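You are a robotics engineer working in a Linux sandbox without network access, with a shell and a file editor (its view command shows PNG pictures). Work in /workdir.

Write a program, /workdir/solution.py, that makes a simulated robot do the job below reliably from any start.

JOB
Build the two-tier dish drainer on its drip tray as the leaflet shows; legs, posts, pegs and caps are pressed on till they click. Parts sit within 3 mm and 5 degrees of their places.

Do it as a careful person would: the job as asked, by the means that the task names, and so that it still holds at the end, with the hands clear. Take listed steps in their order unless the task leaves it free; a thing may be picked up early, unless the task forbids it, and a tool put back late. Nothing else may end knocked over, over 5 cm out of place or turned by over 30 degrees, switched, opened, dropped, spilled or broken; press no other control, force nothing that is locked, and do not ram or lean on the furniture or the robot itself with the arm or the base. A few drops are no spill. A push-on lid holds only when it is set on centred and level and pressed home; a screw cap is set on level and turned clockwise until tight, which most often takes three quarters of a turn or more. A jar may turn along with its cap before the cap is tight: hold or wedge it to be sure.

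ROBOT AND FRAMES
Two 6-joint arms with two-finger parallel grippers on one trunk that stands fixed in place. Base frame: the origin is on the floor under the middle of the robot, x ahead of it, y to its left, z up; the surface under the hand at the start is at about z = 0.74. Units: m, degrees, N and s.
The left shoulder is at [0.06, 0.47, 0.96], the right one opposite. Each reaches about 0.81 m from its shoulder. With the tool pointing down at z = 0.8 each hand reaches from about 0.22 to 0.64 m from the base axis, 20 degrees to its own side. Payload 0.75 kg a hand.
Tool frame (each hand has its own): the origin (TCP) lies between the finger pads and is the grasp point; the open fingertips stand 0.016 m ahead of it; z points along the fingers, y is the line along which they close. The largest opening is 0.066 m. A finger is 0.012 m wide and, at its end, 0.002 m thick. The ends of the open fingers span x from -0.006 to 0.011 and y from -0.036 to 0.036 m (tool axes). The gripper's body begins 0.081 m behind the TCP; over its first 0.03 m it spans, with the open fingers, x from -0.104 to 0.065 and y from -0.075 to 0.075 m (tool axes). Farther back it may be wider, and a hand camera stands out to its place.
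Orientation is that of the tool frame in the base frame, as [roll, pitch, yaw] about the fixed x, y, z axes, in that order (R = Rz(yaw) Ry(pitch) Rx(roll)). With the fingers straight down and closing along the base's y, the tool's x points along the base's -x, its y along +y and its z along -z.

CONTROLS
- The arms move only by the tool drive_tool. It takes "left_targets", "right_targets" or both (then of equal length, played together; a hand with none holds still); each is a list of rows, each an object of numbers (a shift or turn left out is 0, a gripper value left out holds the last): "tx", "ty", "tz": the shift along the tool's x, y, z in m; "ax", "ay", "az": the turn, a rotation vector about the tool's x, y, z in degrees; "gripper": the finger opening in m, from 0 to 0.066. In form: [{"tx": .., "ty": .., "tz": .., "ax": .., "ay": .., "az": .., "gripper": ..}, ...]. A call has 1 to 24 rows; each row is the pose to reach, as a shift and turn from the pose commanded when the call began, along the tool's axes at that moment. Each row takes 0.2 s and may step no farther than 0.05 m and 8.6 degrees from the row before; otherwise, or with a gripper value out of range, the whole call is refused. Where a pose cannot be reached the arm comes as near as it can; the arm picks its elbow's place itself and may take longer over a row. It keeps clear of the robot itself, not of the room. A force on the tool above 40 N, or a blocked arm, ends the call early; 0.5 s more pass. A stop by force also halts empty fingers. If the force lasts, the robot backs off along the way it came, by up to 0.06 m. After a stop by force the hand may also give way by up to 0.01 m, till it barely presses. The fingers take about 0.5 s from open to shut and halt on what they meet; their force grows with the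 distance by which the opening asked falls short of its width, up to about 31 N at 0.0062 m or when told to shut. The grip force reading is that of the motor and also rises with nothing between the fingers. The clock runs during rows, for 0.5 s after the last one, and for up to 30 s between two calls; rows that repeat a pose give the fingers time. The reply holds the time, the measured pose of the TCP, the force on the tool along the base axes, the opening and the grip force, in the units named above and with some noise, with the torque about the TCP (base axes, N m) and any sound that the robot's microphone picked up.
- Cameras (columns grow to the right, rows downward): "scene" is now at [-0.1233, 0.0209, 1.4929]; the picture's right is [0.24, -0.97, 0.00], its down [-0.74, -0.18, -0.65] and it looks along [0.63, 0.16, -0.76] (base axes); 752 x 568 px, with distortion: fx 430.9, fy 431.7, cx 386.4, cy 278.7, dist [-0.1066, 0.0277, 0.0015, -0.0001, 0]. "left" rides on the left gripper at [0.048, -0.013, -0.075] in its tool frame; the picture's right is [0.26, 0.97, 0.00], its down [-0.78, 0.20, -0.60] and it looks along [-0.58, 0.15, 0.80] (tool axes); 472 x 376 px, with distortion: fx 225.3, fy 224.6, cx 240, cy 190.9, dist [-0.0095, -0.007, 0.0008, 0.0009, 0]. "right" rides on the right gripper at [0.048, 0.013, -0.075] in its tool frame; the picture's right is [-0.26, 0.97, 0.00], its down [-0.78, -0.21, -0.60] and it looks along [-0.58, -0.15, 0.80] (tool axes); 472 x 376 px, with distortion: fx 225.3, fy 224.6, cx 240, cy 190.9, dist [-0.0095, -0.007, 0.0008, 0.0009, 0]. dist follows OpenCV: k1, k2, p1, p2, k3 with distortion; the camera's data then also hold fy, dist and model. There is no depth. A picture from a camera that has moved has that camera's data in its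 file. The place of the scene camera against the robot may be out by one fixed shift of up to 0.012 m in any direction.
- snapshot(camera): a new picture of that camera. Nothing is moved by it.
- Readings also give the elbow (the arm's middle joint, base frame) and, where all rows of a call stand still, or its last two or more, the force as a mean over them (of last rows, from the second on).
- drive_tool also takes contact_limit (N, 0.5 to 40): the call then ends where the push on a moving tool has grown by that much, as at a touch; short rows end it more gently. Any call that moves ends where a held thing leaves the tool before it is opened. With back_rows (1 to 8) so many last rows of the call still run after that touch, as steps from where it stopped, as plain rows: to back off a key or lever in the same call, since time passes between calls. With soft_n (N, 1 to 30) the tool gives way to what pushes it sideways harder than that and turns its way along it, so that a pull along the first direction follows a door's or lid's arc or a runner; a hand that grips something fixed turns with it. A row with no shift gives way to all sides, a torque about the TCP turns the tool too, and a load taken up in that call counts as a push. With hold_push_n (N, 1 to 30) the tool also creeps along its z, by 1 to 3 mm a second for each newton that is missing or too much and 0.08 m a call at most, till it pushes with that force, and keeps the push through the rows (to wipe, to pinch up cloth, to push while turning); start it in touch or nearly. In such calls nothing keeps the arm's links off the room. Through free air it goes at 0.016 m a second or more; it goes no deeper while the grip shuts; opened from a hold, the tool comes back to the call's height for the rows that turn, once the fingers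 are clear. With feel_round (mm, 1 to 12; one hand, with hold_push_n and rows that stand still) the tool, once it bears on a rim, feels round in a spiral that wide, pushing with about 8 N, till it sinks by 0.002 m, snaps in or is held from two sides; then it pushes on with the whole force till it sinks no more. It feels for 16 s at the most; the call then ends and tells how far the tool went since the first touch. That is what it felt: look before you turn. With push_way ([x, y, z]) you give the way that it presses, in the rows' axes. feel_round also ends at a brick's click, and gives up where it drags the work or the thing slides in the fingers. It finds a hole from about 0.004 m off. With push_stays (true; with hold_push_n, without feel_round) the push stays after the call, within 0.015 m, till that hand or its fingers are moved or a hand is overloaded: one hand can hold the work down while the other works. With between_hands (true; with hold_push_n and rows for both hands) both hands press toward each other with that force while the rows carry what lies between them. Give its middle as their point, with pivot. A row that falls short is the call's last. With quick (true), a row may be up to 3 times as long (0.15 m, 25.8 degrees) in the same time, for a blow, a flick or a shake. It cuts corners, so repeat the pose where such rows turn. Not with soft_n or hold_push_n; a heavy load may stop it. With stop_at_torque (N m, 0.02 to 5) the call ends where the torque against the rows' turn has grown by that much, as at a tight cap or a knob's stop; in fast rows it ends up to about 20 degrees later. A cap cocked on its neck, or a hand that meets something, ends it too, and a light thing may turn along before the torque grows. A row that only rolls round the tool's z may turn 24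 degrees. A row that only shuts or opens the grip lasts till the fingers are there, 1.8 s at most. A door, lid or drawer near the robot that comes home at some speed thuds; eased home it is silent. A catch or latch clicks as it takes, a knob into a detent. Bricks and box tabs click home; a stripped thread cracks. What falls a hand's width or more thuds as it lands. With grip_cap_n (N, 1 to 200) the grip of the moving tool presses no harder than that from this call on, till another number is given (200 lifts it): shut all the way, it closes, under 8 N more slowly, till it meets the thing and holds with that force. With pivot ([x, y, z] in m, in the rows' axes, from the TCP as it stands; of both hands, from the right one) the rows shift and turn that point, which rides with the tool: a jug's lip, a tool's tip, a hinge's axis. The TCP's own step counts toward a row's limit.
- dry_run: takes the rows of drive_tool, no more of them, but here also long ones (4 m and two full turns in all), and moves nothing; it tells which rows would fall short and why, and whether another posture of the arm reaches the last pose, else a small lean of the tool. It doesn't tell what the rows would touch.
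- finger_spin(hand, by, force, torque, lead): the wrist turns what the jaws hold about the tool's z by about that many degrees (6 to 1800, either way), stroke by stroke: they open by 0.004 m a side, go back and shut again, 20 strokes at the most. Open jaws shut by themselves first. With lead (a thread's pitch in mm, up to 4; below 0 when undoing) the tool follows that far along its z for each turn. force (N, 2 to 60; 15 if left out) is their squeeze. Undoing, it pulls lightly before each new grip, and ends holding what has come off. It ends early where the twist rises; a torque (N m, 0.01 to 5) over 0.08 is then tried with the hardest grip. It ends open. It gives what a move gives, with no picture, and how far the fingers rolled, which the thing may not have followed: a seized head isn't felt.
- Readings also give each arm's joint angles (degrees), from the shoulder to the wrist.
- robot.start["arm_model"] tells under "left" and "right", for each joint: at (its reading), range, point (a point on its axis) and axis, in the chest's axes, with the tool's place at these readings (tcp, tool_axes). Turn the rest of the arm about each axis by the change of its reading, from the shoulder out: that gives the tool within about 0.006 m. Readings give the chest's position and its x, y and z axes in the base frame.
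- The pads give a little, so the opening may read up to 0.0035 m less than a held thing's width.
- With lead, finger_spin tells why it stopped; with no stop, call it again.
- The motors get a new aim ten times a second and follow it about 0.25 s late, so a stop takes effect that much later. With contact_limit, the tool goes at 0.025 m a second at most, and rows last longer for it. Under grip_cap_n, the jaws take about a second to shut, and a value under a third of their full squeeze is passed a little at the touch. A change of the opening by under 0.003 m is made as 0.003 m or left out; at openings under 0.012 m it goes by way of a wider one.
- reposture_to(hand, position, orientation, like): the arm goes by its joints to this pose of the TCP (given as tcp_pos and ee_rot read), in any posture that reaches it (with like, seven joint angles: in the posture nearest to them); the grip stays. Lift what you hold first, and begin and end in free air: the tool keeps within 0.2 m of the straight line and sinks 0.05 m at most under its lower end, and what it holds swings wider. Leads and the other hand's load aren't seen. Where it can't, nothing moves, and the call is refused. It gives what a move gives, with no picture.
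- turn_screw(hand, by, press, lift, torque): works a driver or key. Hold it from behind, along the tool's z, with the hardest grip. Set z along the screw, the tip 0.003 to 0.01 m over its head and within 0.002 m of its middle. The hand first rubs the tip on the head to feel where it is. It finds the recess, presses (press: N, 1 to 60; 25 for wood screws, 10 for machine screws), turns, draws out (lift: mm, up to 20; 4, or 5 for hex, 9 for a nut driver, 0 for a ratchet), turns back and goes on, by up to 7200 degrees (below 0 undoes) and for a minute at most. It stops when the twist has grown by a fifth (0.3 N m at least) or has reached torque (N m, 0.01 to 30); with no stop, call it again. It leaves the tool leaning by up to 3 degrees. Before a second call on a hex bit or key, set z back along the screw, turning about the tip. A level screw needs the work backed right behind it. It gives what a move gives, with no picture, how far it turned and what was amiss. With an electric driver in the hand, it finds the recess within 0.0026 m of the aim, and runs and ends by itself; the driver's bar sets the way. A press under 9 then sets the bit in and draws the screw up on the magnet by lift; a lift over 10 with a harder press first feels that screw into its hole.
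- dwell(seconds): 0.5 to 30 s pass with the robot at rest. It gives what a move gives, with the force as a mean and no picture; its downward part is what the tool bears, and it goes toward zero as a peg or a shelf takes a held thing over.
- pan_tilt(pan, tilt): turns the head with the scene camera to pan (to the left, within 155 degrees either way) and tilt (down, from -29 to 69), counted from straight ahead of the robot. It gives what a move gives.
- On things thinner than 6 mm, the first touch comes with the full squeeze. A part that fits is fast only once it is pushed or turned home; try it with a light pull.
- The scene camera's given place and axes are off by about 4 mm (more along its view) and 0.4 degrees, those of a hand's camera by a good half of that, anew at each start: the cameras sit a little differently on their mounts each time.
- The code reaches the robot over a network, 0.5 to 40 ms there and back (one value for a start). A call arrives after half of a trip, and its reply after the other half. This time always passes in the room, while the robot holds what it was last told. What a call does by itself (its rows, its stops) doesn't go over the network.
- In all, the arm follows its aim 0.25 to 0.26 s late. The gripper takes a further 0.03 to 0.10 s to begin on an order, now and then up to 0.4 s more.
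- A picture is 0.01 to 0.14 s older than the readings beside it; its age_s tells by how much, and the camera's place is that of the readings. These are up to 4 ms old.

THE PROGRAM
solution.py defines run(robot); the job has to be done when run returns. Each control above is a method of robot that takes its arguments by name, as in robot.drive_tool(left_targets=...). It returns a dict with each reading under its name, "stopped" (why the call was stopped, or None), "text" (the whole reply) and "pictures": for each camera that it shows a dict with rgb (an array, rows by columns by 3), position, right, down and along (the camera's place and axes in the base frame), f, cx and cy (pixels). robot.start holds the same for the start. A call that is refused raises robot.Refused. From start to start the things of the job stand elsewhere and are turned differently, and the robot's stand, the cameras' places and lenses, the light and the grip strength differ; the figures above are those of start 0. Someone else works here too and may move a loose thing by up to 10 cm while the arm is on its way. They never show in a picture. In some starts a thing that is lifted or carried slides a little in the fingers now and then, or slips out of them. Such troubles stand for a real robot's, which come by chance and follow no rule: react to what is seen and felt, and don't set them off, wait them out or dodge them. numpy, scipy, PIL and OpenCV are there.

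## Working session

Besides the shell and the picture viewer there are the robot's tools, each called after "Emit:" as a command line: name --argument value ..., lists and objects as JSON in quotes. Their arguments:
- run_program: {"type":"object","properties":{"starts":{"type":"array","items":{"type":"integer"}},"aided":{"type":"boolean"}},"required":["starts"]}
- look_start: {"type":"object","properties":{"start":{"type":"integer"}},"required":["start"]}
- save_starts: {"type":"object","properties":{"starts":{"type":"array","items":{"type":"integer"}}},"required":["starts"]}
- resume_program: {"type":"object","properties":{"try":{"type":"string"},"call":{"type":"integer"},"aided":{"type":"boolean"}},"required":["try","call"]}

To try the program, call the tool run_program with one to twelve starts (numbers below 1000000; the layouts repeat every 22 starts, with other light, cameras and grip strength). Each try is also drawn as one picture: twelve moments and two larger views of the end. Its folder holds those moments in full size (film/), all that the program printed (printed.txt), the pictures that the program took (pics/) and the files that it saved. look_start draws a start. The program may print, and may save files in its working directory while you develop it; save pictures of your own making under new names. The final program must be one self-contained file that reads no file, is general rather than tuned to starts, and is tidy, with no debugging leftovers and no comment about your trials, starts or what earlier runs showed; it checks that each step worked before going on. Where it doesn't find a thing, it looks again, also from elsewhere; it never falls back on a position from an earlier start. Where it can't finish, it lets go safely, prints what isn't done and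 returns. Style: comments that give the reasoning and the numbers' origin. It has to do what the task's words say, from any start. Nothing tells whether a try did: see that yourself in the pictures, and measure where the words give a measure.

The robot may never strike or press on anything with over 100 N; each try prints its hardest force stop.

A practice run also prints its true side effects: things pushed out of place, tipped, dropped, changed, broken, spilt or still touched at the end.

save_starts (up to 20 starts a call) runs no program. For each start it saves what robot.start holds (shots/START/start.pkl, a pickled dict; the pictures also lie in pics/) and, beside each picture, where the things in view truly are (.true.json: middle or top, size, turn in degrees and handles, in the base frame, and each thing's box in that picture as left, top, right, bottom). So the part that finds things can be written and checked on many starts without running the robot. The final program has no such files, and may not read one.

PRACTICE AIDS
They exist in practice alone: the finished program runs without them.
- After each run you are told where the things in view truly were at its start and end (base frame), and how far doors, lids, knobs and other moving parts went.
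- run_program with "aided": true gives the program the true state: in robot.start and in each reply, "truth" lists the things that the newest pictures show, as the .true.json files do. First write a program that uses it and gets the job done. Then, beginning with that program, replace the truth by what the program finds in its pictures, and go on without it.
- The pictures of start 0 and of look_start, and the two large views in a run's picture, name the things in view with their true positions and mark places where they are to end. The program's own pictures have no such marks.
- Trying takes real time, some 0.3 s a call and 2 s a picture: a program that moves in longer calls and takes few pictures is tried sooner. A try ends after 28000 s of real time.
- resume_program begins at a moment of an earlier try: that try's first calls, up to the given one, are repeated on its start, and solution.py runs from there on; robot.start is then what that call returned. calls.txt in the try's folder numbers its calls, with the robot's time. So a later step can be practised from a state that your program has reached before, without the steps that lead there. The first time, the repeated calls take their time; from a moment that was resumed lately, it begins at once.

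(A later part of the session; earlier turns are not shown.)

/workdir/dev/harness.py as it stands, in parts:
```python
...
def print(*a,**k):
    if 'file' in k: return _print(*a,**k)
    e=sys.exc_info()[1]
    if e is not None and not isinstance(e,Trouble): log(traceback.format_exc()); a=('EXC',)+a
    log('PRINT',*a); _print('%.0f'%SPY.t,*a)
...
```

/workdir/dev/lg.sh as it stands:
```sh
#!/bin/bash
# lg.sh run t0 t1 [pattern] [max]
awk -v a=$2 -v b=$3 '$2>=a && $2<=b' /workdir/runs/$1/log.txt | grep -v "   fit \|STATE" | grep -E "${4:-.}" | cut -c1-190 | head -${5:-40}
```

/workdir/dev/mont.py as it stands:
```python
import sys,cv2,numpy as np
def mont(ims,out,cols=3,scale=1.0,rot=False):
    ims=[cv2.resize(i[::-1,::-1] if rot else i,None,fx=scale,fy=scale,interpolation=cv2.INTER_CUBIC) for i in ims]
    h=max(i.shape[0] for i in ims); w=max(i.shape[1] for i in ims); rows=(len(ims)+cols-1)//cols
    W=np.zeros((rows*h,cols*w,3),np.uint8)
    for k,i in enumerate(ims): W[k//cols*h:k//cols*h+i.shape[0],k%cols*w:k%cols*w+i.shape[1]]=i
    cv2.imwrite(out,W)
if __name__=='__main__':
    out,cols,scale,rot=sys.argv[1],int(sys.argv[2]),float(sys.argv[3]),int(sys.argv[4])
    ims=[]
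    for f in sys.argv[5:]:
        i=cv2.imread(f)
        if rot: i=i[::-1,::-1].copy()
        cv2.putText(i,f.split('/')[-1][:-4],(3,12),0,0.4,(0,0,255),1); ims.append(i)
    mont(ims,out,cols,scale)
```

Emit:
run_program --starts '[205,209,210,199,224,226,229,230,239,232]' --aided true

```text
start 205: the program ran to its end; ended at 1494 s after 880 calls; force stops 0; side effects: none; picture: runs/031_start205/film.png
truly, at the start (base frame, m): drip tray middle [0.49, -0.13, 0.751], turned -90.0 degrees; cutlery cup middle [0.62, -0.477, 0.783], turned 87.0 degrees; plate tier middle [0.344, 0.243, 0.761], turned 126.0 degrees; glass tier middle [0.391, -0.55, 0.761], turned -131.0 degrees; short leg middle [0.641, -0.136, 0.75], turned -171.0 degrees; long post middle [0.639, 0.194, 0.801], turned -89.0 degrees; corner cap middle [0.363, -0.287, 0.751], turned 13.0 degrees; short leg middle [0.368, 0.059, 0.75], turned 108.0 degrees; long post middle [0.64, 0.136, 0.801], turned -89.0 degrees; corner cap middle [0.319, -0.337, 0.751], turned -39.0 degrees; short leg middle [0.276, -0.105, 0.75], turned 84.0 degrees; long post middle [0.641, 0.078, 0.801], turned -89.0 degrees; corner cap middle [0.348, -0.117, 0.751], turned 91.0 degrees; short leg middle [0.344, -0.045, 0.75], turned 26.0 degrees; long post middle [0.641, 0.02, 0.801], turned -89.0 degrees; corner cap middle [0.315, -0.289, 0.751], turned -63.0 degrees
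truly, at the end (base frame, m): drip tray middle [0.487, -0.132, 0.751], turned -90.0 degrees; cutlery cup middle [0.486, -0.257, 0.789], turned 136.0 degrees; plate tier middle [0.487, -0.096, 0.801], turned -90.0 degrees; glass tier middle [0.487, -0.096, 0.926], turned 90.0 degrees; short leg middle [0.422, -0.206, 0.771], turned 168.0 degrees; long post middle [0.422, -0.206, 0.864], turned -167.0 degrees; corner cap middle [0.422, -0.206, 0.946], turned -30.0 degrees; long post middle [0.552, -0.206, 0.864], turned 6.0 degrees; corner cap middle [0.552, -0.206, 0.946], turned -98.0 degrees; short leg middle [0.552, -0.207, 0.771], turned 162.0 degrees; long post middle [0.422, 0.014, 0.864], turned -135.0 degrees; corner cap middle [0.552, 0.014, 0.946], turned 154.0 degrees; short leg middle [0.423, 0.014, 0.771], turned -79.0 degrees; long post middle [0.552, 0.014, 0.864], turned -80.0 degrees; corner cap middle [0.422, 0.014, 0.946], turned -128.0 degrees; drying peg middle [0.487, -0.03, 0.945], turned 174.0 degrees
722 Looking the work over: the cup does not go home
1494 built 18 of 18, cpu 161

start 209: the program ran to its end; ended at 1447 s after 849 calls; force stops 0; side effects: none; picture: runs/031_start209/film.png
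truly, at the start (base frame, m): drip tray middle [0.492, -0.12, 0.751], turned -89.0 degrees; cutlery cup middle [0.695, -0.474, 0.783], turned -45.0 degrees; plate tier middle [0.432, 0.188, 0.761], turned -90.0 degrees; glass tier middle [0.386, -0.527, 0.761], turned -103.0 degrees; short leg middle [0.634, -0.151, 0.75], turned 47.0 degrees; long post middle [0.58, 0.289, 0.801], turned -94.0 degrees; corner cap middle [0.359, -0.35, 0.751], turned -125.0 degrees; short leg middle [0.647, 0.059, 0.75], turned 38.0 degrees; long post middle [0.576, 0.231, 0.801], turned -94.0 degrees; corner cap middle [0.359, -0.143, 0.751], turned -93.0 degrees; short leg middle [0.315, 0.14, 0.75], turned 17.0 degrees; long post middle [0.572, 0.173, 0.801], turned -94.0 degrees; corner cap middle [0.357, -0.092, 0.751], turned 17.0 degrees; short leg middle [0.279, 0.031, 0.75], turned 6.0 degrees; long post middle [0.568, 0.115, 0.801], turned -94.0 degrees; corner cap middle [0.288, -0.318, 0.751], turned -30.0 degrees
truly, at the end (base frame, m): drip tray middle [0.49, -0.12, 0.751], turned -89.0 degrees; cutlery cup middle [0.491, -0.245, 0.789], turned 36.0 degrees; plate tier middle [0.489, -0.085, 0.801], turned -89.0 degrees; glass tier middle [0.489, -0.086, 0.926], turned 91.0 degrees; short leg middle [0.556, -0.194, 0.771], turned 162.0 degrees; long post middle [0.555, -0.194, 0.864], turned 47.0 degrees; corner cap middle [0.555, -0.195, 0.946], turned 157.0 degrees; long post middle [0.423, 0.024, 0.864], turned -95.0 degrees; corner cap middle [0.423, 0.024, 0.946], turned -37.0 degrees; short leg middle [0.423, 0.024, 0.771], turned -179.0 degrees; long post middle [0.553, 0.026, 0.864], turned -123.0 degrees; corner cap middle [0.553, 0.025, 0.946], turned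 11.0 degrees; short leg middle [0.426, -0.196, 0.771], turned -61.0 degrees; long post middle [0.425, -0.196, 0.864], turned -153.0 degrees; corner cap middle [0.425, -0.196, 0.946], turned 14.0 degrees; drying peg middle [0.487, -0.02, 0.946], turned -160.0 degrees
629 Looking the work over: the post slipped out of the right hand
1447 built 18 of 18, cpu 168

start 210: the program ran to its end; ended at 1252 s after 720 calls; force stops 0; side effects: none; picture: runs/031_start210/film.png
truly, at the start (base frame, m): drip tray middle [0.54, -0.13, 0.751], turned -90.0 degrees; cutlery cup middle [0.648, -0.356, 0.783], turned -133.0 degrees; plate tier middle [0.502, 0.193, 0.761], turned -90.0 degrees; glass tier middle [0.502, -0.583, 0.761], turned -46.0 degrees; short leg middle [0.338, 0.037, 0.75], turned 163.0 degrees; long post middle [0.671, 0.289, 0.801], turned -97.0 degrees; corner cap middle [0.347, -0.283, 0.751], turned 113.0 degrees; short leg middle [0.409, -0.081, 0.75], turned -124.0 degrees; long post middle [0.664, 0.232, 0.801], turned -97.0 degrees; corner cap middle [0.397, 0.016, 0.751], turned 114.0 degrees; short leg middle [0.382, 0.159, 0.75], turned -148.0 degrees; long post middle [0.657, 0.174, 0.801], turned -97.0 degrees; corner cap middle [0.317, -0.139, 0.751], turned -125.0 degrees; short leg middle [0.379, -0.192, 0.75], turned -102.0 degrees; long post middle [0.65, 0.116, 0.801], turned -97.0 degrees; corner cap middle [0.346, -0.405, 0.751], turned -12.0 degrees
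truly, at the end (base frame, m): drip tray middle [0.538, -0.129, 0.751], turned -90.0 degrees; cutlery cup middle [0.538, -0.254, 0.789], turned -92.0 degrees; plate tier middle [0.537, -0.094, 0.801], turned -90.0 degrees; glass tier middle [0.538, -0.094, 0.926], turned -90.0 degrees; short leg middle [0.472, 0.015, 0.771], turned 139.0 degrees; long post middle [0.602, -0.205, 0.864], turned -78.0 degrees; corner cap middle [0.473, 0.016, 0.946], turned -11.0 degrees; short leg middle [0.603, -0.204, 0.771], turned -119.0 degrees; long post middle [0.472, -0.204, 0.864], turned 22.0 degrees; corner cap middle [0.603, 0.016, 0.946], turned 102.0 degrees; short leg middle [0.602, 0.016, 0.771], turned 171.0 degrees; long post middle [0.473, 0.016, 0.864], turned -129.0 degrees; corner cap middle [0.472, -0.204, 0.946], turned -172.0 degrees; short leg middle [0.473, -0.205, 0.771], turned 179.0 degrees; long post middle [0.603, 0.015, 0.864], turned -120.0 degrees; corner cap middle [0.602, -0.204, 0.946], turned -62.0 degrees
1043 Looking the work over: the left hand has no room
1171 Looking the work over: the right hand has no room
1252 built 18 of 18, cpu 136

start 199: the program ran to its end; ended at 1154 s after 671 calls; force stops 0; side effects: none; picture: runs/031_start199/film.png
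truly, at the start (base frame, m): drip tray middle [0.507, -0.033, 0.751], turned -92.0 degrees; cutlery cup middle [0.729, -0.276, 0.783], turned 9.0 degrees; plate tier middle [0.406, 0.343, 0.761], turned 22.0 degrees; glass tier middle [0.58, -0.55, 0.761], turned -10.0 degrees; short leg middle [0.31, -0.01, 0.75], turned -10.0 degrees; long post middle [0.604, 0.396, 0.801], turned -89.0 degrees; corner cap middle [0.351, -0.134, 0.751], turned 37.0 degrees; short leg middle [0.64, 0.067, 0.75], turned -161.0 degrees; long post middle [0.605, 0.338, 0.801], turned -89.0 degrees; corner cap middle [0.586, -0.363, 0.751], turned -35.0 degrees; short leg middle [0.313, 0.166, 0.75], turned 22.0 degrees; long post middle [0.606, 0.28, 0.801], turned -89.0 degrees; corner cap middle [0.668, -0.136, 0.751], turned -166.0 degrees; short leg middle [0.506, 0.184, 0.75], turned -68.0 degrees; long post middle [0.606, 0.222, 0.801], turned -89.0 degrees; corner cap middle [0.292, 0.042, 0.751], turned 72.0 degrees
truly, at the end (base frame, m): drip tray middle [0.505, -0.032, 0.751], turned -92.0 degrees; cutlery cup middle [0.502, -0.156, 0.789], turned 48.0 degrees; plate tier middle [0.506, 0.003, 0.801], turned -92.0 degrees; glass tier middle [0.505, 0.003, 0.926], turned 88.0 degrees; short leg middle [0.568, -0.109, 0.771], turned -111.0 degrees; long post middle [0.444, 0.115, 0.864], turned -97.0 degrees; corner cap middle [0.437, -0.105, 0.946], turned 65.0 degrees; short leg middle [0.445, 0.115, 0.771], turned 70.0 degrees; long post middle [0.567, -0.109, 0.864], turned -154.0 degrees; corner cap middle [0.566, -0.109, 0.946], turned 23.0 degrees; short leg middle [0.574, 0.111, 0.771], turned 177.0 degrees; long post middle [0.574, 0.111, 0.864], turned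 -111.0 degrees; corner cap middle [0.444, 0.115, 0.946], turned -137.0 degrees; short leg middle [0.438, -0.105, 0.771], turned 146.0 degrees; long post middle [0.437, -0.105, 0.864], turned -95.0 degrees; corner cap middle [0.574, 0.111, 0.946], turned 167.0 degrees
453 Looking the work over: the cup is not where it was
1154 built 18 of 18, cpu 139

start 224: the program ran to its end; ended at 1222 s after 692 calls; force stops 0; side effects: none; picture: runs/031_start224/film.png
truly, at the start (base frame, m): drip tray middle [0.491, 0.034, 0.751], turned -91.0 degrees; cutlery cup middle [0.52, -0.505, 0.783], turned -85.0 degrees; plate tier middle [0.349, 0.346, 0.761], turned -89.0 degrees; glass tier middle [0.44, -0.302, 0.761], turned -90.0 degrees; short leg middle [0.332, 0.162, 0.75], turned 52.0 degrees; long post middle [0.495, 0.428, 0.801], turned -59.0 degrees; corner cap middle [0.637, -0.041, 0.751], turned 50.0 degrees; short leg middle [0.264, 0.112, 0.75], turned -101.0 degrees; long post middle [0.525, 0.379, 0.801], turned -59.0 degrees; corner cap middle [0.309, 0.036, 0.751], turned -60.0 degrees; short leg middle [0.354, -0.15, 0.75], turned 174.0 degrees; long post middle [0.555, 0.329, 0.801], turned -59.0 degrees; corner cap middle [0.368, -0.029, 0.751], turned -168.0 degrees; short leg middle [0.295, -0.075, 0.75], turned 16.0 degrees; long post middle [0.585, 0.279, 0.801], turned -59.0 degrees; corner cap middle [0.33, -0.194, 0.751], turned -148.0 degrees
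truly, at the end (base frame, m): drip tray middle [0.489, 0.033, 0.751], turned -90.0 degrees; cutlery cup middle [0.489, -0.093, 0.789], turned 21.0 degrees; plate tier middle [0.49, 0.068, 0.801], turned 90.0 degrees; glass tier middle [0.491, 0.069, 0.926], turned -90.0 degrees; short leg middle [0.555, 0.177, 0.771], turned -138.0 degrees; long post middle [0.555, -0.042, 0.864], turned -35.0 degrees; corner cap middle [0.555, -0.042, 0.946], turned -32.0 degrees; short leg middle [0.425, 0.178, 0.771], turned -173.0 degrees; long post middle [0.556, 0.178, 0.864], turned -54.0 degrees; corner cap middle [0.427, 0.179, 0.946], turned -24.0 degrees; long post middle [0.425, -0.042, 0.864], turned -65.0 degrees; corner cap middle [0.557, 0.178, 0.946], turned -144.0 degrees; short leg middle [0.424, -0.042, 0.771], turned -170.0 degrees; long post middle [0.426, 0.178, 0.864], turned -88.0 degrees; corner cap middle [0.425, -0.041, 0.946], turned -86.0 degrees; drying peg middle [0.491, 0.069, 0.945], turned -94.0 degrees
354 Looking the work over: the left hand has no room
385 Looking the work over: the leg is not where it was
1222 built 18 of 18, cpu 140

start 226: the program ran to its end; ended at 1198 s after 682 calls; force stops 0; side effects: none; picture: runs/031_start226/film.png
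truly, at the start (base frame, m): drip tray middle [0.484, -0.135, 0.751], turned -93.0 degrees; cutlery cup middle [0.633, -0.183, 0.783], turned 112.0 degrees; plate tier middle [0.457, 0.174, 0.761], turned -90.0 degrees; glass tier middle [0.483, -0.499, 0.761], turned -92.0 degrees; short leg middle [0.308, 0.19, 0.75], turned -166.0 degrees; long post middle [0.634, 0.283, 0.801], turned -86.0 degrees; corner cap middle [0.344, -0.391, 0.751], turned -142.0 degrees; short leg middle [0.334, 0.04, 0.75], turned 142.0 degrees; long post middle [0.639, 0.225, 0.801], turned -86.0 degrees; corner cap middle [0.351, -0.127, 0.751], turned -95.0 degrees; short leg middle [0.33, -0.027, 0.75], turned 178.0 degrees; long post middle [0.643, 0.168, 0.801], turned -86.0 degrees; corner cap middle [0.287, -0.128, 0.751], turned 152.0 degrees; short leg middle [0.309, -0.27, 0.75], turned 167.0 degrees; long post middle [0.648, 0.11, 0.801], turned -86.0 degrees; corner cap middle [0.331, -0.073, 0.751], turned -94.0 degrees
truly, at the end (base frame, m): drip tray middle [0.479, -0.137, 0.751], turned -93.0 degrees; cutlery cup middle [0.472, -0.262, 0.789], turned 162.0 degrees; plate tier middle [0.48, -0.102, 0.801], turned -93.0 degrees; glass tier middle [0.479, -0.102, 0.926], turned -93.0 degrees; short leg middle [0.421, 0.011, 0.771], turned 176.0 degrees; long post middle [0.539, -0.215, 0.864], turned 51.0 degrees; corner cap middle [0.409, -0.208, 0.946], turned -94.0 degrees; short leg middle [0.54, -0.215, 0.771], turned 156.0 degrees; long post middle [0.42, 0.011, 0.864], turned -119.0 degrees; corner cap middle [0.55, 0.005, 0.946], turned -6.0 degrees; long post middle [0.55, 0.005, 0.864], turned -115.0 degrees; corner cap middle [0.539, -0.215, 0.946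], turned 90.0 degrees; short leg middle [0.41, -0.208, 0.771], turned 168.0 degrees; long post middle [0.409, -0.209, 0.864], turned -98.0 degrees; corner cap middle [0.42, 0.011, 0.946], turned -74.0 degrees; drying peg middle [0.482, -0.036, 0.945], turned -180.0 degrees
49 Looking the work over: the left camera does not find the tray
1198 built 18 of 18, cpu 144

start 229: the program ran to its end; ended at 1128 s after 673 calls; force stops 0; side effects: none; picture: runs/031_start229/film.png
truly, at the start (base frame, m): drip tray middle [0.49, -0.03, 0.751], turned -90.0 degrees; cutlery cup middle [0.621, -0.375, 0.783], turned -43.0 degrees; plate tier middle [0.386, 0.341, 0.761], turned 2.0 degrees; glass tier middle [0.367, -0.374, 0.761], turned -67.0 degrees; short leg middle [0.622, -0.186, 0.75], turned -15.0 degrees; long post middle [0.649, 0.294, 0.801], turned -95.0 degrees; corner cap middle [0.392, 0.168, 0.751], turned 156.0 degrees; short leg middle [0.357, 0.007, 0.75], turned 119.0 degrees; long post middle [0.644, 0.236, 0.801], turned -95.0 degrees; corner cap middle [0.284, -0.098, 0.751], turned 166.0 degrees; short leg middle [0.28, 0.125, 0.75], turned -10.0 degrees; long post middle [0.638, 0.178, 0.801], turned -95.0 degrees; corner cap middle [0.337, -0.052, 0.751], turned -7.0 degrees; short leg middle [0.445, 0.215, 0.75], turned 114.0 degrees; long post middle [0.633, 0.121, 0.801], turned -95.0 degrees; corner cap middle [0.293, 0.041, 0.751], turned 27.0 degrees
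truly, at the end (base frame, m): drip tray middle [0.487, -0.03, 0.751], turned -90.0 degrees; cutlery cup middle [0.488, -0.155, 0.789], turned -1.0 degrees; plate tier middle [0.487, 0.004, 0.801], turned -90.0 degrees; glass tier middle [0.487, 0.004, 0.926], turned 90.0 degrees; short leg middle [0.552, -0.105, 0.771], turned -113.0 degrees; long post middle [0.552, -0.106, 0.864], turned -87.0 degrees; corner cap middle [0.552, 0.114, 0.946], turned -157.0 degrees; short leg middle [0.422, -0.106, 0.771], turned 158.0 degrees; long post middle [0.422, -0.106, 0.864], turned -113.0 degrees; corner cap middle [0.422, -0.106, 0.946], turned -164.0 degrees; short leg middle [0.422, 0.114, 0.771], turned -150.0 degrees; long post middle [0.422, 0.114, 0.864], turned -141.0 degrees; corner cap middle [0.552, -0.106, 0.946], turned 39.0 degrees; short leg middle [0.552, 0.115, 0.771], turned 109.0 degrees; long post middle [0.552, 0.114, 0.864], turned -85.0 degrees; corner cap middle [0.422, 0.114, 0.946], turned 60.0 degrees
1128 built 18 of 18, cpu 119

start 230: the program ran to its end; ended at 1094 s after 621 calls; force stops 0; side effects: none; picture: runs/031_start230/film.png
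truly, at the start (base frame, m): drip tray middle [0.502, -0.125, 0.751], turned -90.0 degrees; cutlery cup middle [0.741, -0.359, 0.783], turned -137.0 degrees; plate tier middle [0.426, 0.228, 0.761], turned 114.0 degrees; glass tier middle [0.433, -0.579, 0.761], turned 87.0 degrees; short leg middle [0.358, -0.128, 0.75], turned 29.0 degrees; long post middle [0.596, 0.275, 0.801], turned -93.0 degrees; corner cap middle [0.329, -0.194, 0.751], turned -108.0 degrees; short leg middle [0.646, -0.193, 0.75], turned -169.0 degrees; long post middle [0.593, 0.217, 0.801], turned -93.0 degrees; corner cap middle [0.324, -0.259, 0.751], turned 136.0 degrees; short leg middle [0.296, -0.095, 0.75], turned 88.0 degrees; long post middle [0.59, 0.159, 0.801], turned -93.0 degrees; corner cap middle [0.342, -0.023, 0.751], turned -56.0 degrees; short leg middle [0.324, -0.32, 0.75], turned -53.0 degrees; long post middle [0.586, 0.101, 0.801], turned -93.0 degrees; corner cap middle [0.35, -0.375, 0.751], turned -150.0 degrees
truly, at the end (base frame, m): drip tray middle [0.499, -0.125, 0.751], turned -90.0 degrees; cutlery cup middle [0.5, -0.25, 0.789], turned -61.0 degrees; plate tier middle [0.5, -0.09, 0.801], turned 90.0 degrees; glass tier middle [0.5, -0.09, 0.926], turned 90.0 degrees; short leg middle [0.564, -0.2, 0.771], turned -111.0 degrees; long post middle [0.435, 0.02, 0.864], turned -142.0 degrees; corner cap middle [0.566, 0.02, 0.946], turned -97.0 degrees; long post middle [0.564, -0.201, 0.864], turned -21.0 degrees; corner cap middle [0.435, -0.2, 0.946], turned 156.0 degrees; short leg middle [0.434, -0.2, 0.771], turned 151.0 degrees; long post middle [0.434, -0.2, 0.864], turned -172.0 degrees; corner cap middle [0.436, 0.02, 0.946], turned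 -51.0 degrees; short leg middle [0.434, 0.02, 0.771], turned -161.0 degrees; long post middle [0.565, 0.019, 0.864], turned -118.0 degrees; corner cap middle [0.565, -0.2, 0.946], turned -50.0 degrees; drying peg middle [0.501, -0.155, 0.946], turned -105.0 degrees
1094 built 18 of 18, cpu 123

start 239: the program ran to its end; ended at 1349 s after 778 calls; force stops 0; side effects: none; picture: runs/031_start239/film.png
truly, at the start (base frame, m): drip tray middle [0.473, -0.116, 0.751], turned -91.0 degrees; cutlery cup middle [0.745, -0.571, 0.783], turned 55.0 degrees; plate tier middle [0.44, 0.192, 0.761], turned -90.0 degrees; glass tier middle [0.396, -0.472, 0.761], turned 145.0 degrees; short leg middle [0.276, -0.004, 0.75], turned 57.0 degrees; long post middle [0.633, 0.262, 0.801], turned -84.0 degrees; corner cap middle [0.662, -0.258, 0.751], turned 174.0 degrees; short leg middle [0.33, -0.262, 0.75], turned 80.0 degrees; long post middle [0.639, 0.204, 0.801], turned -84.0 degrees; corner cap middle [0.323, -0.171, 0.751], turned -90.0 degrees; short leg middle [0.313, 0.137, 0.75], turned 44.0 degrees; long post middle [0.645, 0.147, 0.801], turned -84.0 degrees; corner cap middle [0.304, -0.1, 0.751], turned -18.0 degrees; short leg middle [0.331, 0.022, 0.75], turned 117.0 degrees; long post middle [0.651, 0.089, 0.801], turned -84.0 degrees; corner cap middle [0.612, -0.247, 0.751], turned -65.0 degrees
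truly, at the end (base frame, m): drip tray middle [0.469, -0.114, 0.751], turned -90.0 degrees; cutlery cup middle [0.468, -0.24, 0.789], turned 148.0 degrees; plate tier middle [0.469, -0.08, 0.801], turned -90.0 degrees; glass tier middle [0.469, -0.08, 0.926], turned -90.0 degrees; long post middle [0.533, -0.19, 0.864], turned -22.0 degrees; corner cap middle [0.403, -0.19, 0.946], turned 126.0 degrees; short leg middle [0.533, -0.19, 0.771], turned 159.0 degrees; long post middle [0.405, 0.031, 0.864], turned -128.0 degrees; corner cap middle [0.533, -0.19, 0.946], turned -47.0 degrees; short leg middle [0.405, 0.031, 0.771], turned 176.0 degrees; long post middle [0.403, -0.189, 0.864], turned -90.0 degrees; corner cap middle [0.535, 0.03, 0.946], turned -6.0 degrees; short leg middle [0.403, -0.189, 0.771], turned 161.0 degrees; long post middle [0.535, 0.03, 0.864], turned -89.0 degrees; corner cap middle [0.405, 0.03, 0.946], turned -50.0 degrees; drying peg middle [0.469, -0.079, 0.946], turned -105.0 degrees
1125 Looking the work over: the right hand has no room
1349 built 18 of 18, cpu 155

start 232: the program ran to its end; ended at 1333 s after 751 calls; force stops 0; side effects: none; picture: runs/031_start232/film.png
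truly, at the start (base frame, m): drip tray middle [0.54, -0.13, 0.751], turned -90.0 degrees; cutlery cup middle [0.648, -0.356, 0.783], turned -133.0 degrees; plate tier middle [0.502, 0.193, 0.761], turned -90.0 degrees; glass tier middle [0.501, -0.583, 0.761], turned -46.0 degrees; short leg middle [0.338, 0.037, 0.75], turned 163.0 degrees; long post middle [0.671, 0.289, 0.801], turned -97.0 degrees; corner cap middle [0.346, -0.283, 0.751], turned 113.0 degrees; short leg middle [0.409, -0.082, 0.75], turned -124.0 degrees; long post middle [0.664, 0.231, 0.801], turned -97.0 degrees; corner cap middle [0.397, 0.015, 0.751], turned 114.0 degrees; short leg middle [0.382, 0.159, 0.75], turned -148.0 degrees; long post middle [0.657, 0.174, 0.801], turned -97.0 degrees; corner cap middle [0.316, -0.139, 0.751], turned -125.0 degrees; short leg middle [0.379, -0.192, 0.75], turned -102.0 degrees; long post middle [0.65, 0.116, 0.801], turned -97.0 degrees; corner cap middle [0.346, -0.405, 0.751], turned -12.0 degrees
truly, at the end (base frame, m): drip tray middle [0.537, -0.129, 0.751], turned -90.0 degrees; cutlery cup middle [0.538, -0.254, 0.789], turned -88.0 degrees; plate tier middle [0.538, -0.094, 0.801], turned -90.0 degrees; glass tier middle [0.539, -0.094, 0.926], turned 90.0 degrees; short leg middle [0.473, 0.016, 0.771], turned 173.0 degrees; long post middle [0.603, -0.204, 0.864], turned 37.0 degrees; corner cap middle [0.603, -0.204, 0.946], turned 166.0 degrees; short leg middle [0.602, -0.204, 0.771], turned -92.0 degrees; long post middle [0.473, -0.204, 0.864], turned 66.0 degrees; corner cap middle [0.604, 0.016, 0.946], turned 147.0 degrees; short leg middle [0.603, 0.016, 0.771], turned 169.0 degrees; long post middle [0.474, 0.016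, 0.864], turned -128.0 degrees; corner cap middle [0.473, -0.204, 0.946], turned -126.0 degrees; short leg middle [0.472, -0.204, 0.771], turned 179.0 degrees; long post middle [0.604, 0.016, 0.864], turned -122.0 degrees; corner cap middle [0.474, 0.016, 0.946], turned 129.0 degrees
267 Looking the work over: the leg is not where it was
828 Looking the work over: the glass tier slipped out of the right hand
1078 Looking the work over: the left hand has no room
1199 Looking the work over: the right hand has no room
1333 built 18 of 18, cpu 142
```

```bash
cd /workdir; dev/lg.sh 031_start210 1005 1110 "MOVE|PUT|PRINT|load|SEAT" 22; echo; dev/lg.sh 031_start239 1090 1190 "MOVE|PUT|PRINT|load|SEAT" 14; echo; dev/lg.sh 031_start205 660 800 "." 50
```

```text
573 1006.0  load open 22.6 F 30 truth- [-1.5 -1.1 -0.1] tilt 4
582 1016.7  SEAT cap [-0.5  0.7 -1.5  0.2 -0.5 -0. ] truth- [-1.3 -0.4 -0.2] tilt 0
583 1016.7 ===== MOVE cap [399.7  16.3 750.4] axis [-0.  0.  1.] left lean 42 at [0, 0, 10] to seat [-145.    65.   195.7]
597 1043.4  load open 22.6 F 30 truth- [-0.9 -0.1 -1.8] tilt 1
597 1043.4 PRINT Looking the work over: the left hand has no room
601 1055.1 ===== PUT AWAY cap
602 1055.1  load open 22.6 F 30 truth- [-1.3 -1.5 -0.7] tilt 42
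605 1066.2  load open 22.6 F 30 truth- [-1.7 -1.2  1. ] tilt 2
610 1072.2 ===== MOVE cap [480.3 300.4 750.5] axis [0. 0. 1.] left lean 52 at [0, 0, 10] to seat [-145.    65.   195.7]
617 1083.0  load open 22.6 F 30 truth- [-0.7 -0.6  0.8] tilt 0
620 1090.4  load open 22.6 F 30 truth- [-3.3 -2.2 -0.2] tilt 2
620 1090.4  load open 22.6 F 30 truth- [-3.3 -2.2 -0.2] tilt 2
622 1092.5  load open 22.6 F 30 truth- [-3.  -1.9  0. ] tilt 2
635 1106.0  SEAT cap [-0.9  1.8 -0.2 -0.5 -0.2 -0. ] truth- [-1.  -0.8 -0.2] tilt 0
636 1106.0 ===== MOVE cap [ 319.4 -138.4  750.4] axis [-0.  0.  1.] right lean 12 at [0, 0, 10] to seat [ 75.  -65.  195.7]

638 1101.6  SEAT peg [ 0.7 -0.7 -1.   0.4 -0.4 -0. ] truth- None
639 1101.6 ===== MOVE cap [ 662.1 -258.6  750.5] axis [ 0. -0.  1.] right lean 38 at [0, 0, 10] to seat [-145.    65.   195.7]
649 1124.6  load open 22.8 F 22 truth- [1.6 0.5 0.1] tilt 0
649 1124.6 PRINT Looking the work over: the right hand has no room
653 1133.4 ===== PUT AWAY cap
654 1133.4  load open 22.8 F 22 truth- [ 0.5  0.5 -1.5] tilt 39
657 1145.1  load open 22.8 F 22 truth- [ 0.3  0.4 -0.5] tilt 2
663 1152.9 ===== MOVE cap [ 304.5 -101.5  750.4] axis [-0.  0.  1.] left lean 32 at [0, 0, 10] to seat [-145.    65.   195.7]
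673 1178.1  load open 22.8 F 23 truth- [1.  0.7 0.8] tilt 0
676 1186.0  load open 22.8 F 22 truth- [ 1.8  0.1 -0.9] tilt 1
676 1186.0  load open 22.8 F 22 truth- [ 1.8  0.1 -0.9] tilt 1
678 1187.8  load open 22.8 F 22 truth- [ 1.6  0.2 -1.3] tilt 3

362  661.7  load open 52.3 F 26 truth- [ 0.5  1.9 -1.2] tilt 0
363  663.9    start q [ 24.7  28.9  91.5   5.4  54.  -38.2] at [-0.2 -0.3 16. ] axis [ 0.1 -0. ] F [-2.9 -0.9 -0.1] open 52.3
366  666.5    push 2 at [-1.1  2.9 14.7] axis [ 0.4 -0.7] F [ 0.2 -0.2  5.9] open 52.3
368  667.9    push 3.5 at [-1.1  3.  14.5] axis [ 0.4 -0.7] F [-1.7 -1.2 10.2] open 52.3
373  674.2    push 2 at [-1.4  4.6 14.7] axis [-0.1 -0.2] F [-1.8 -1.1  8.3] open 52.3
375  675.5    push 3.5 at [-1.5  4.7 14.6] axis [-0.  -0.3] F [-1.8 -0.6  9.4] open 52.3
380  682.1    push 2 at [-1.8  1.  14.5] axis [ 0.8 -0.9] F [-0.2 -0.2  8.3] open 52.3
382  683.4    push 3.5 at [-1.7  1.1 14.3] axis [ 0.8 -1. ] F [-2.4 -1.  12.7] open 52.3
388  691.7    push 2 at [-6.1  6.  14.2] axis [ 2.6 -2.6] F [-0.6 -0.7  8.9] open 52.3
390  693.0    push 3.5 at [-6.3  5.9 14.1] axis [ 2.7 -2.4] F [-2.2 -1.1 13.4] open 52.3
395  699.6    push 2 at [-3.   4.6 14. ] axis [ 2.9 -2.7] F [-1.3  0.1 11. ] open 52.3
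397  700.9    push 3.5 at [-3.1  4.4 13.9] axis [ 3.2 -3. ] F [-2.7 -0.9 12. ] open 52.1
403  709.4    push 2 at [-7.4  5.3 14.7] axis [ 2.8 -2.4] F [ 0.5  0.  11. ] open 52.1
405  710.7    push 3.5 at [-7.3  5.2 14.7] axis [ 2.8 -2.4] F [ 0.3  0.6 12.9] open 52.1
410  716.8    push 2 at [-3.1  4.6 14. ] axis [ 2.9 -2.2] F [-3.7 -1.3 10.7] open 52.1
412  718.2    push 3.5 at [-3.2  4.8 13.9] axis [ 2.8 -2.3] F [-3.8 -1.9 14.4] open 52.1
413  720.5  NOT FED
414  722.2 PRINT Looking the work over: the cup does not go home
417  728.9 ===== PUT AWAY cup
418  728.9  load open 52.1 F 26 truth- [ 0.8  1.  -1. ] tilt 4
420  743.1  load open 52.1 F 26 truth- [2.5 1.4 0. ] tilt 1
425  749.5 ===== MOVE cup [ 579.  -599.6  782.5] axis [0. 0. 1.] right lean 0 at [0, 0, 72] to seat [124.8   0.    5.9]
427  753.1  loose [ 578.8 -599.6  782.8] hd -35 lead 0.83 truth- [2.2 0.6 0.2] tilt 0
430  758.5  closed 51.9 off [ 1.8  0.1  1.6  0.   0.5 -0. ] q [-14.5  46.6  63.4   0.3  71.2   2.9]
432  760.7  load open 51.9 F 27 truth- [ 2.3  1.2 -0. ] tilt 0
435  767.4  load open 51.9 F 27 truth- [-0.1  1.8 -1.5] tilt 0
435  767.4  load open 51.9 F 27 truth- [-0.1  1.8 -1.5] tilt 0
437  769.3  load open 51.9 F 27 truth- [ 0.6  1.7 -0.7] tilt 0
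440  775.4    start q [ 26.5  32.5  85.    0.3  62.9 -33.3] at [-0.5 -0.5 16.1] axis [ 0.2 -0.1] F [-2.2 -2.   0.2] open 51.9
443  778.1    push 2 at [ 1.  -1.5  3.6] axis [ 0.2 -0.1] F [-1.   0.9  0.4] open 51.9
445  779.4    push 2 at [ 1.  -1.4  0.8] axis [ 0.2 -0.1] F [-1.5 -1.1  4. ] open 51.9
446  780.8  pressed True
449  783.6  SEAT cup [ 1.1 -1.4  1.7  0.1 -0.1  0. ] truth- [-1.3  0.2  0.6] tilt 0
450  783.6 ===== MOVE post [644.6  19.  801.1] axis [-0. -0.  1.] left lean -58 at [0, 0, 75] to seat [-145.    65.    69.9]
```

```bash
cd /workdir; awk '$2<=75' runs/031_start226/log.txt | cut -c1-150 | head -24; dev/lg.sh 031_start224 320 360 "." 12
```

```text
  7   13.3   fit 0 tray share 0.69 n 588 off [-1.6 -6.3  8.9  0.6  0.4  0.3] 0.2s
 10   32.6   fit 1 tray share 0.45 n 692 off [-17.4  22.1 -29.1   2.    2.1   0.8] 0.5s
 13   39.8   fit 2 tray share 0.61 n 587 off [-17.4  24.6  19.1   2.   -1.9   3.5] 0.4s
 15   44.0   fit 3 tray share 0.12 n 471 off [-4.9 -0.  -7.   0.3  0.   0.5] 0.2s
 17   46.9   fit 4 tray share 0.25 n 576 off [ 22.2 -13.6  20.   -1.3  -2.5  -2.4] 0.2s
 19   49.4   fit 5 tray share 0.43 n 583 off [12.3 10.7 33.1  0.4 -4.3  0. ] 0.3s
 19   49.4 PRINT Looking the work over: the left camera does not find the tray
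 23   57.9   fit 6 tray share 0.69 n 588 off [-1.7 -7.1  9.7  0.5  0.5  0.4] 0.2s
 26   74.8   fit 7 tray share 0.75 n 747 off [-16.7  12.5  -4.9  -0.4   1.6   1.2] 0.6s
148  327.4  loose [268.9 111.9 748.9] hd 80 lead 0.32 truth- [-4.9  0.1  1.1] tilt 90
151  331.9  closed 19.7 off [ 0.2  1.2  0.4 -0.1  0.2  0.1] q [-45.5  30.8 124.  -88.5  30.4 136.6]
153  333.6  load open 19.7 F 33 truth- [-5.3 -1.2  0.4] tilt 90
156  343.6  load open 19.7 F 33 truth- [-6.3 -0.5  1.2] tilt 1
156  343.6  load open 19.7 F 33 truth- [-6.3 -0.5  1.3] tilt 1
158  345.3  load open 19.7 F 33 truth- [-6.4 -0.6  0.9] tilt 1
159  347.2    start q [-59.   43.1  97.8  65.4  61.3  46.1] at [-0.  -0.6 15.3] axis [ 0.1 -0.1] F [-1.8  1.3  1.2] open 19.7
162  349.9    push 2 at [ 0.9 -3.   8.6] axis [-1.1  4.9] F [-2.1  2.2  6. ] open 19.7
163  351.8  NOT FED
164  353.5 PRINT Looking the work over: the left hand has no room
```

```bash
cd /workdir; cat > dev/t55.py <<'E'
import glob,re,numpy as np,collections
S=collections.defaultdict(list)
for f in glob.glob('/workdir/runs/0[23][0-9]_*/log.txt'):
    if int(f.split('/')[3][:3])<24: continue
    cal=True
    for l in open(f):
        if 'MOVE' in l or 'TWIST' in l: cal=False
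        m=re.search(r'fit (\d+) (tray) share ([\d.]+) n (\d+)',l)
        if m: S[cal].append((float(m[3]),int(m[4]),f.split('/')[3],int(m[1])))
for k,v in S.items():
    a=np.array([x[0] for x in v]); print(k,len(a),np.histogram(a,np.arange(.1,.95,.05))[0]); print([x for x in v if .42<x[0]<.58][:30])
E
python dev/t55.py; dev/lg.sh 031_start205 575 662 "." 30
```

```text
True 614 [  1   0   2   0   0   0   2   0   1   8  56 238 247  50   9   0]
[(0.56, 565, '026_start213', 12), (0.45, 692, '031_start226', 1), (0.43, 583, '031_start226', 5), (0.55, 698, '031_start226', 18)]
False 125 [ 0  0  0  0  0  1  0  3  4  7 15 57 28  5  4  0]
[(0.57, 134, '031_start210', 34), (0.53, 84, '031_start205', 38), (0.57, 135, '026_start210', 23), (0.53, 81, '024_start95', 41), (0.54, 56, '024_start95', 43), (0.53, 111, '025_start100', 34), (0.56, 306, '026_start212', 28), (0.48, 53, '031_start230', 27), (0.48, 45, '031_start230', 29), (0.5, 48, '031_start239', 34)]
295  575.1  loose [ 617.1 -477.7  782.6] hd -16 lead 0.00 truth- [2.9 0.7 0.4] tilt 0
301  586.2  closed 52.5 off [-0.1 -0.8  0.   0.1 -0.  -0.2] q [-1.7 42.2 72.3  1.8 54.3 -7.3]
303  588.3  load open 52.5 F 27 truth- [2.9 1.5 0.1] tilt 0
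305  593.3  load open 52.5 F 27 truth- [ 0.9  1.8 -0.1] tilt 0
305  593.3  load open 52.5 F 27 truth- [ 0.9  1.8 -0.1] tilt 0
307  595.0  load open 52.5 F 27 truth- [ 0.6  1.6 -1.2] tilt 0
308  597.1    start q [ 24.4  26.5  96.3   6.5  47.  -29.5] at [ 0.   0.1 15.2] axis [-0.1 -0. ] F [-2.7 -0.4 -0.5] open 52.5
311  599.8    push 2 at [-1.6  4.1 14.6] axis [ 0.6 -0.9] F [-0.1 -1.   4.9] open 52.5
313  601.1    push 3.5 at [-1.6  4.1 14.4] axis [ 0.6 -0.9] F [-0.1 -0.9  9.9] open 52.5
318  607.2    push 2 at [-2.9  7.2 14.8] axis [ 1.5 -2.2] F [0.2 0.5 7.1] open 52.5
320  608.5    push 3.5 at [-2.8  7.3 14.6] axis [ 1.5 -2.3] F [-0.8 -0.2 10.6] open 52.5
326  616.6    push 2 at [-5.3  4.3 13.7] axis [ 3. -3.] F [-1.4 -1.2  7.2] open 52.5
331  622.8    push 2 at [-5.7  5.6 14.7] axis [ 1.6 -1.5] F [-0.6 -0.6  8.2] open 52.5
333  624.1    push 3.5 at [-5.7  5.6 14.6] axis [ 1.6 -1.4] F [-1.1 -1.2 12.8] open 52.5
339  632.4    push 2 at [-4.9  4.  13.5] axis [ 2.7 -1.8] F [-2.1  0.5 11. ] open 52.5
341  633.7    push 3.5 at [-3.5  3.5 13.7] axis [ 2.1 -1.8] F [-2.8 -1.  14.1] open 52.5
348  644.0    push 2 at [-8.   6.4 14. ] axis [ 4.3 -3.1] F [-0.6 -1.6  8.7] open 52.5
354  651.9    push 2 at [-2.9  6.3 14.8] axis [ 2.9 -2.5] F [-0.3  0.   7.8] open 52.3
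356  653.2    push 3.5 at [-2.8  6.3 14.6] axis [ 2.7 -2.5] F [-1.8 -0.9 12.3] open 52.3
357  655.3  NOT FED
360  659.9  load open 52.3 F 26 truth- [ 0.8  2.2 -1.1] tilt 1
360  659.9  load open 52.3 F 26 truth- [ 0.8  2.2 -1.1] tilt 1
362  661.7  load open 52.3 F 26 truth- [ 0.5  1.9 -1.2] tilt 0
```

```bash
cd /workdir; awk '$2>=590 && $2<=602' runs/031_start205/log.txt | cut -c1-150; grep -n "MOVE cup" runs/031_start205/log.txt; ls runs/031_start205/film; cd runs/031_start205; python ../../dev/mont.py /tmp/a.png 2 0.8 0 $(awk '$2>=594 && $2<=600 && $3=="fit"{printf "fit%03d.jpg ",$4}' log.txt) $(awk '$2>=769 && $2<=770 && $3=="fit"{printf "fit%03d.jpg ",$4}' log.txt | cut -d' ' -f2)
```

```text
305  593.3   fit 112 cup share 0.75 n 181 off [-0.2  0.2 -0.1  0.1  0.1  0. ] 0.1s
305  593.3  load open 52.5 F 27 truth- [ 0.9  1.8 -0.1] tilt 0
305  593.3   fit 113 cup share 0.75 n 181 off [ 0.  0. -0.  0. -0.  0.] 0.1s
305  593.3  load open 52.5 F 27 truth- [ 0.9  1.8 -0.1] tilt 0
305  593.3   fit 114 plate tier share 0.65 n 818 off [ 0.7 -1.4 -0.  -0.2 -0.1  0.1] 0.2s
307  595.0   fit 115 cup share 0.76 n 181 off [-0.  -0.1  0.1  0.  -0.  -0. ] 0.1s
307  595.0  load open 52.5 F 27 truth- [ 0.6  1.6 -1.2] tilt 0
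307  595.0   fit 116 plate tier share 0.64 n 818 off [ 0.3 -1.   0.1 -0.1 -0.   0.1] 0.2s
308  597.1    start q [ 24.4  26.5  96.3   6.5  47.  -29.5] at [ 0.   0.1 15.2] axis [-0.1 -0. ] F [-2.7 -0.4 -0.5] open 52.5
311  599.8   fit 117 cup share 0.76 n 181 off [ 0.5 -0.1  0.  -0.  -0.3 -0. ] 0.1s
311  599.8    push 2 at [-1.6  4.1 14.6] axis [ 0.6 -0.9] F [-0.1 -1.   4.9] open 52.5
313  601.1   fit 118 cup share 0.72 n 180 off [ 0.1 -0.1 -0.1 -0.1 -0.  -0. ] 0.1s
313  601.1    push 3.5 at [-1.6  4.1 14.4] axis [ 0.6 -0.9] F [-0.1 -0.9  9.9] open 52.5
224:291  561.5 ===== MOVE cup [ 620.8 -477.9  782.3] axis [ 0. -0.  1.] right lean 12 at [0, 0, 72] to seat [124.8   0.    5.9]
311:425  749.5 ===== MOVE cup [ 579.  -599.6  782.5] axis [0. 0. 1.] right lean 0 at [0, 0, 72] to seat [124.8   0.    5.9]
00_0s.png
01_71s.png
02_153s.png
03_222s.png
04_332s.png
05_471s.png
06_695s.png
07_827s.png
08_935s.png
09_1099s.png
10_1350s.png
11_1494s.png
```

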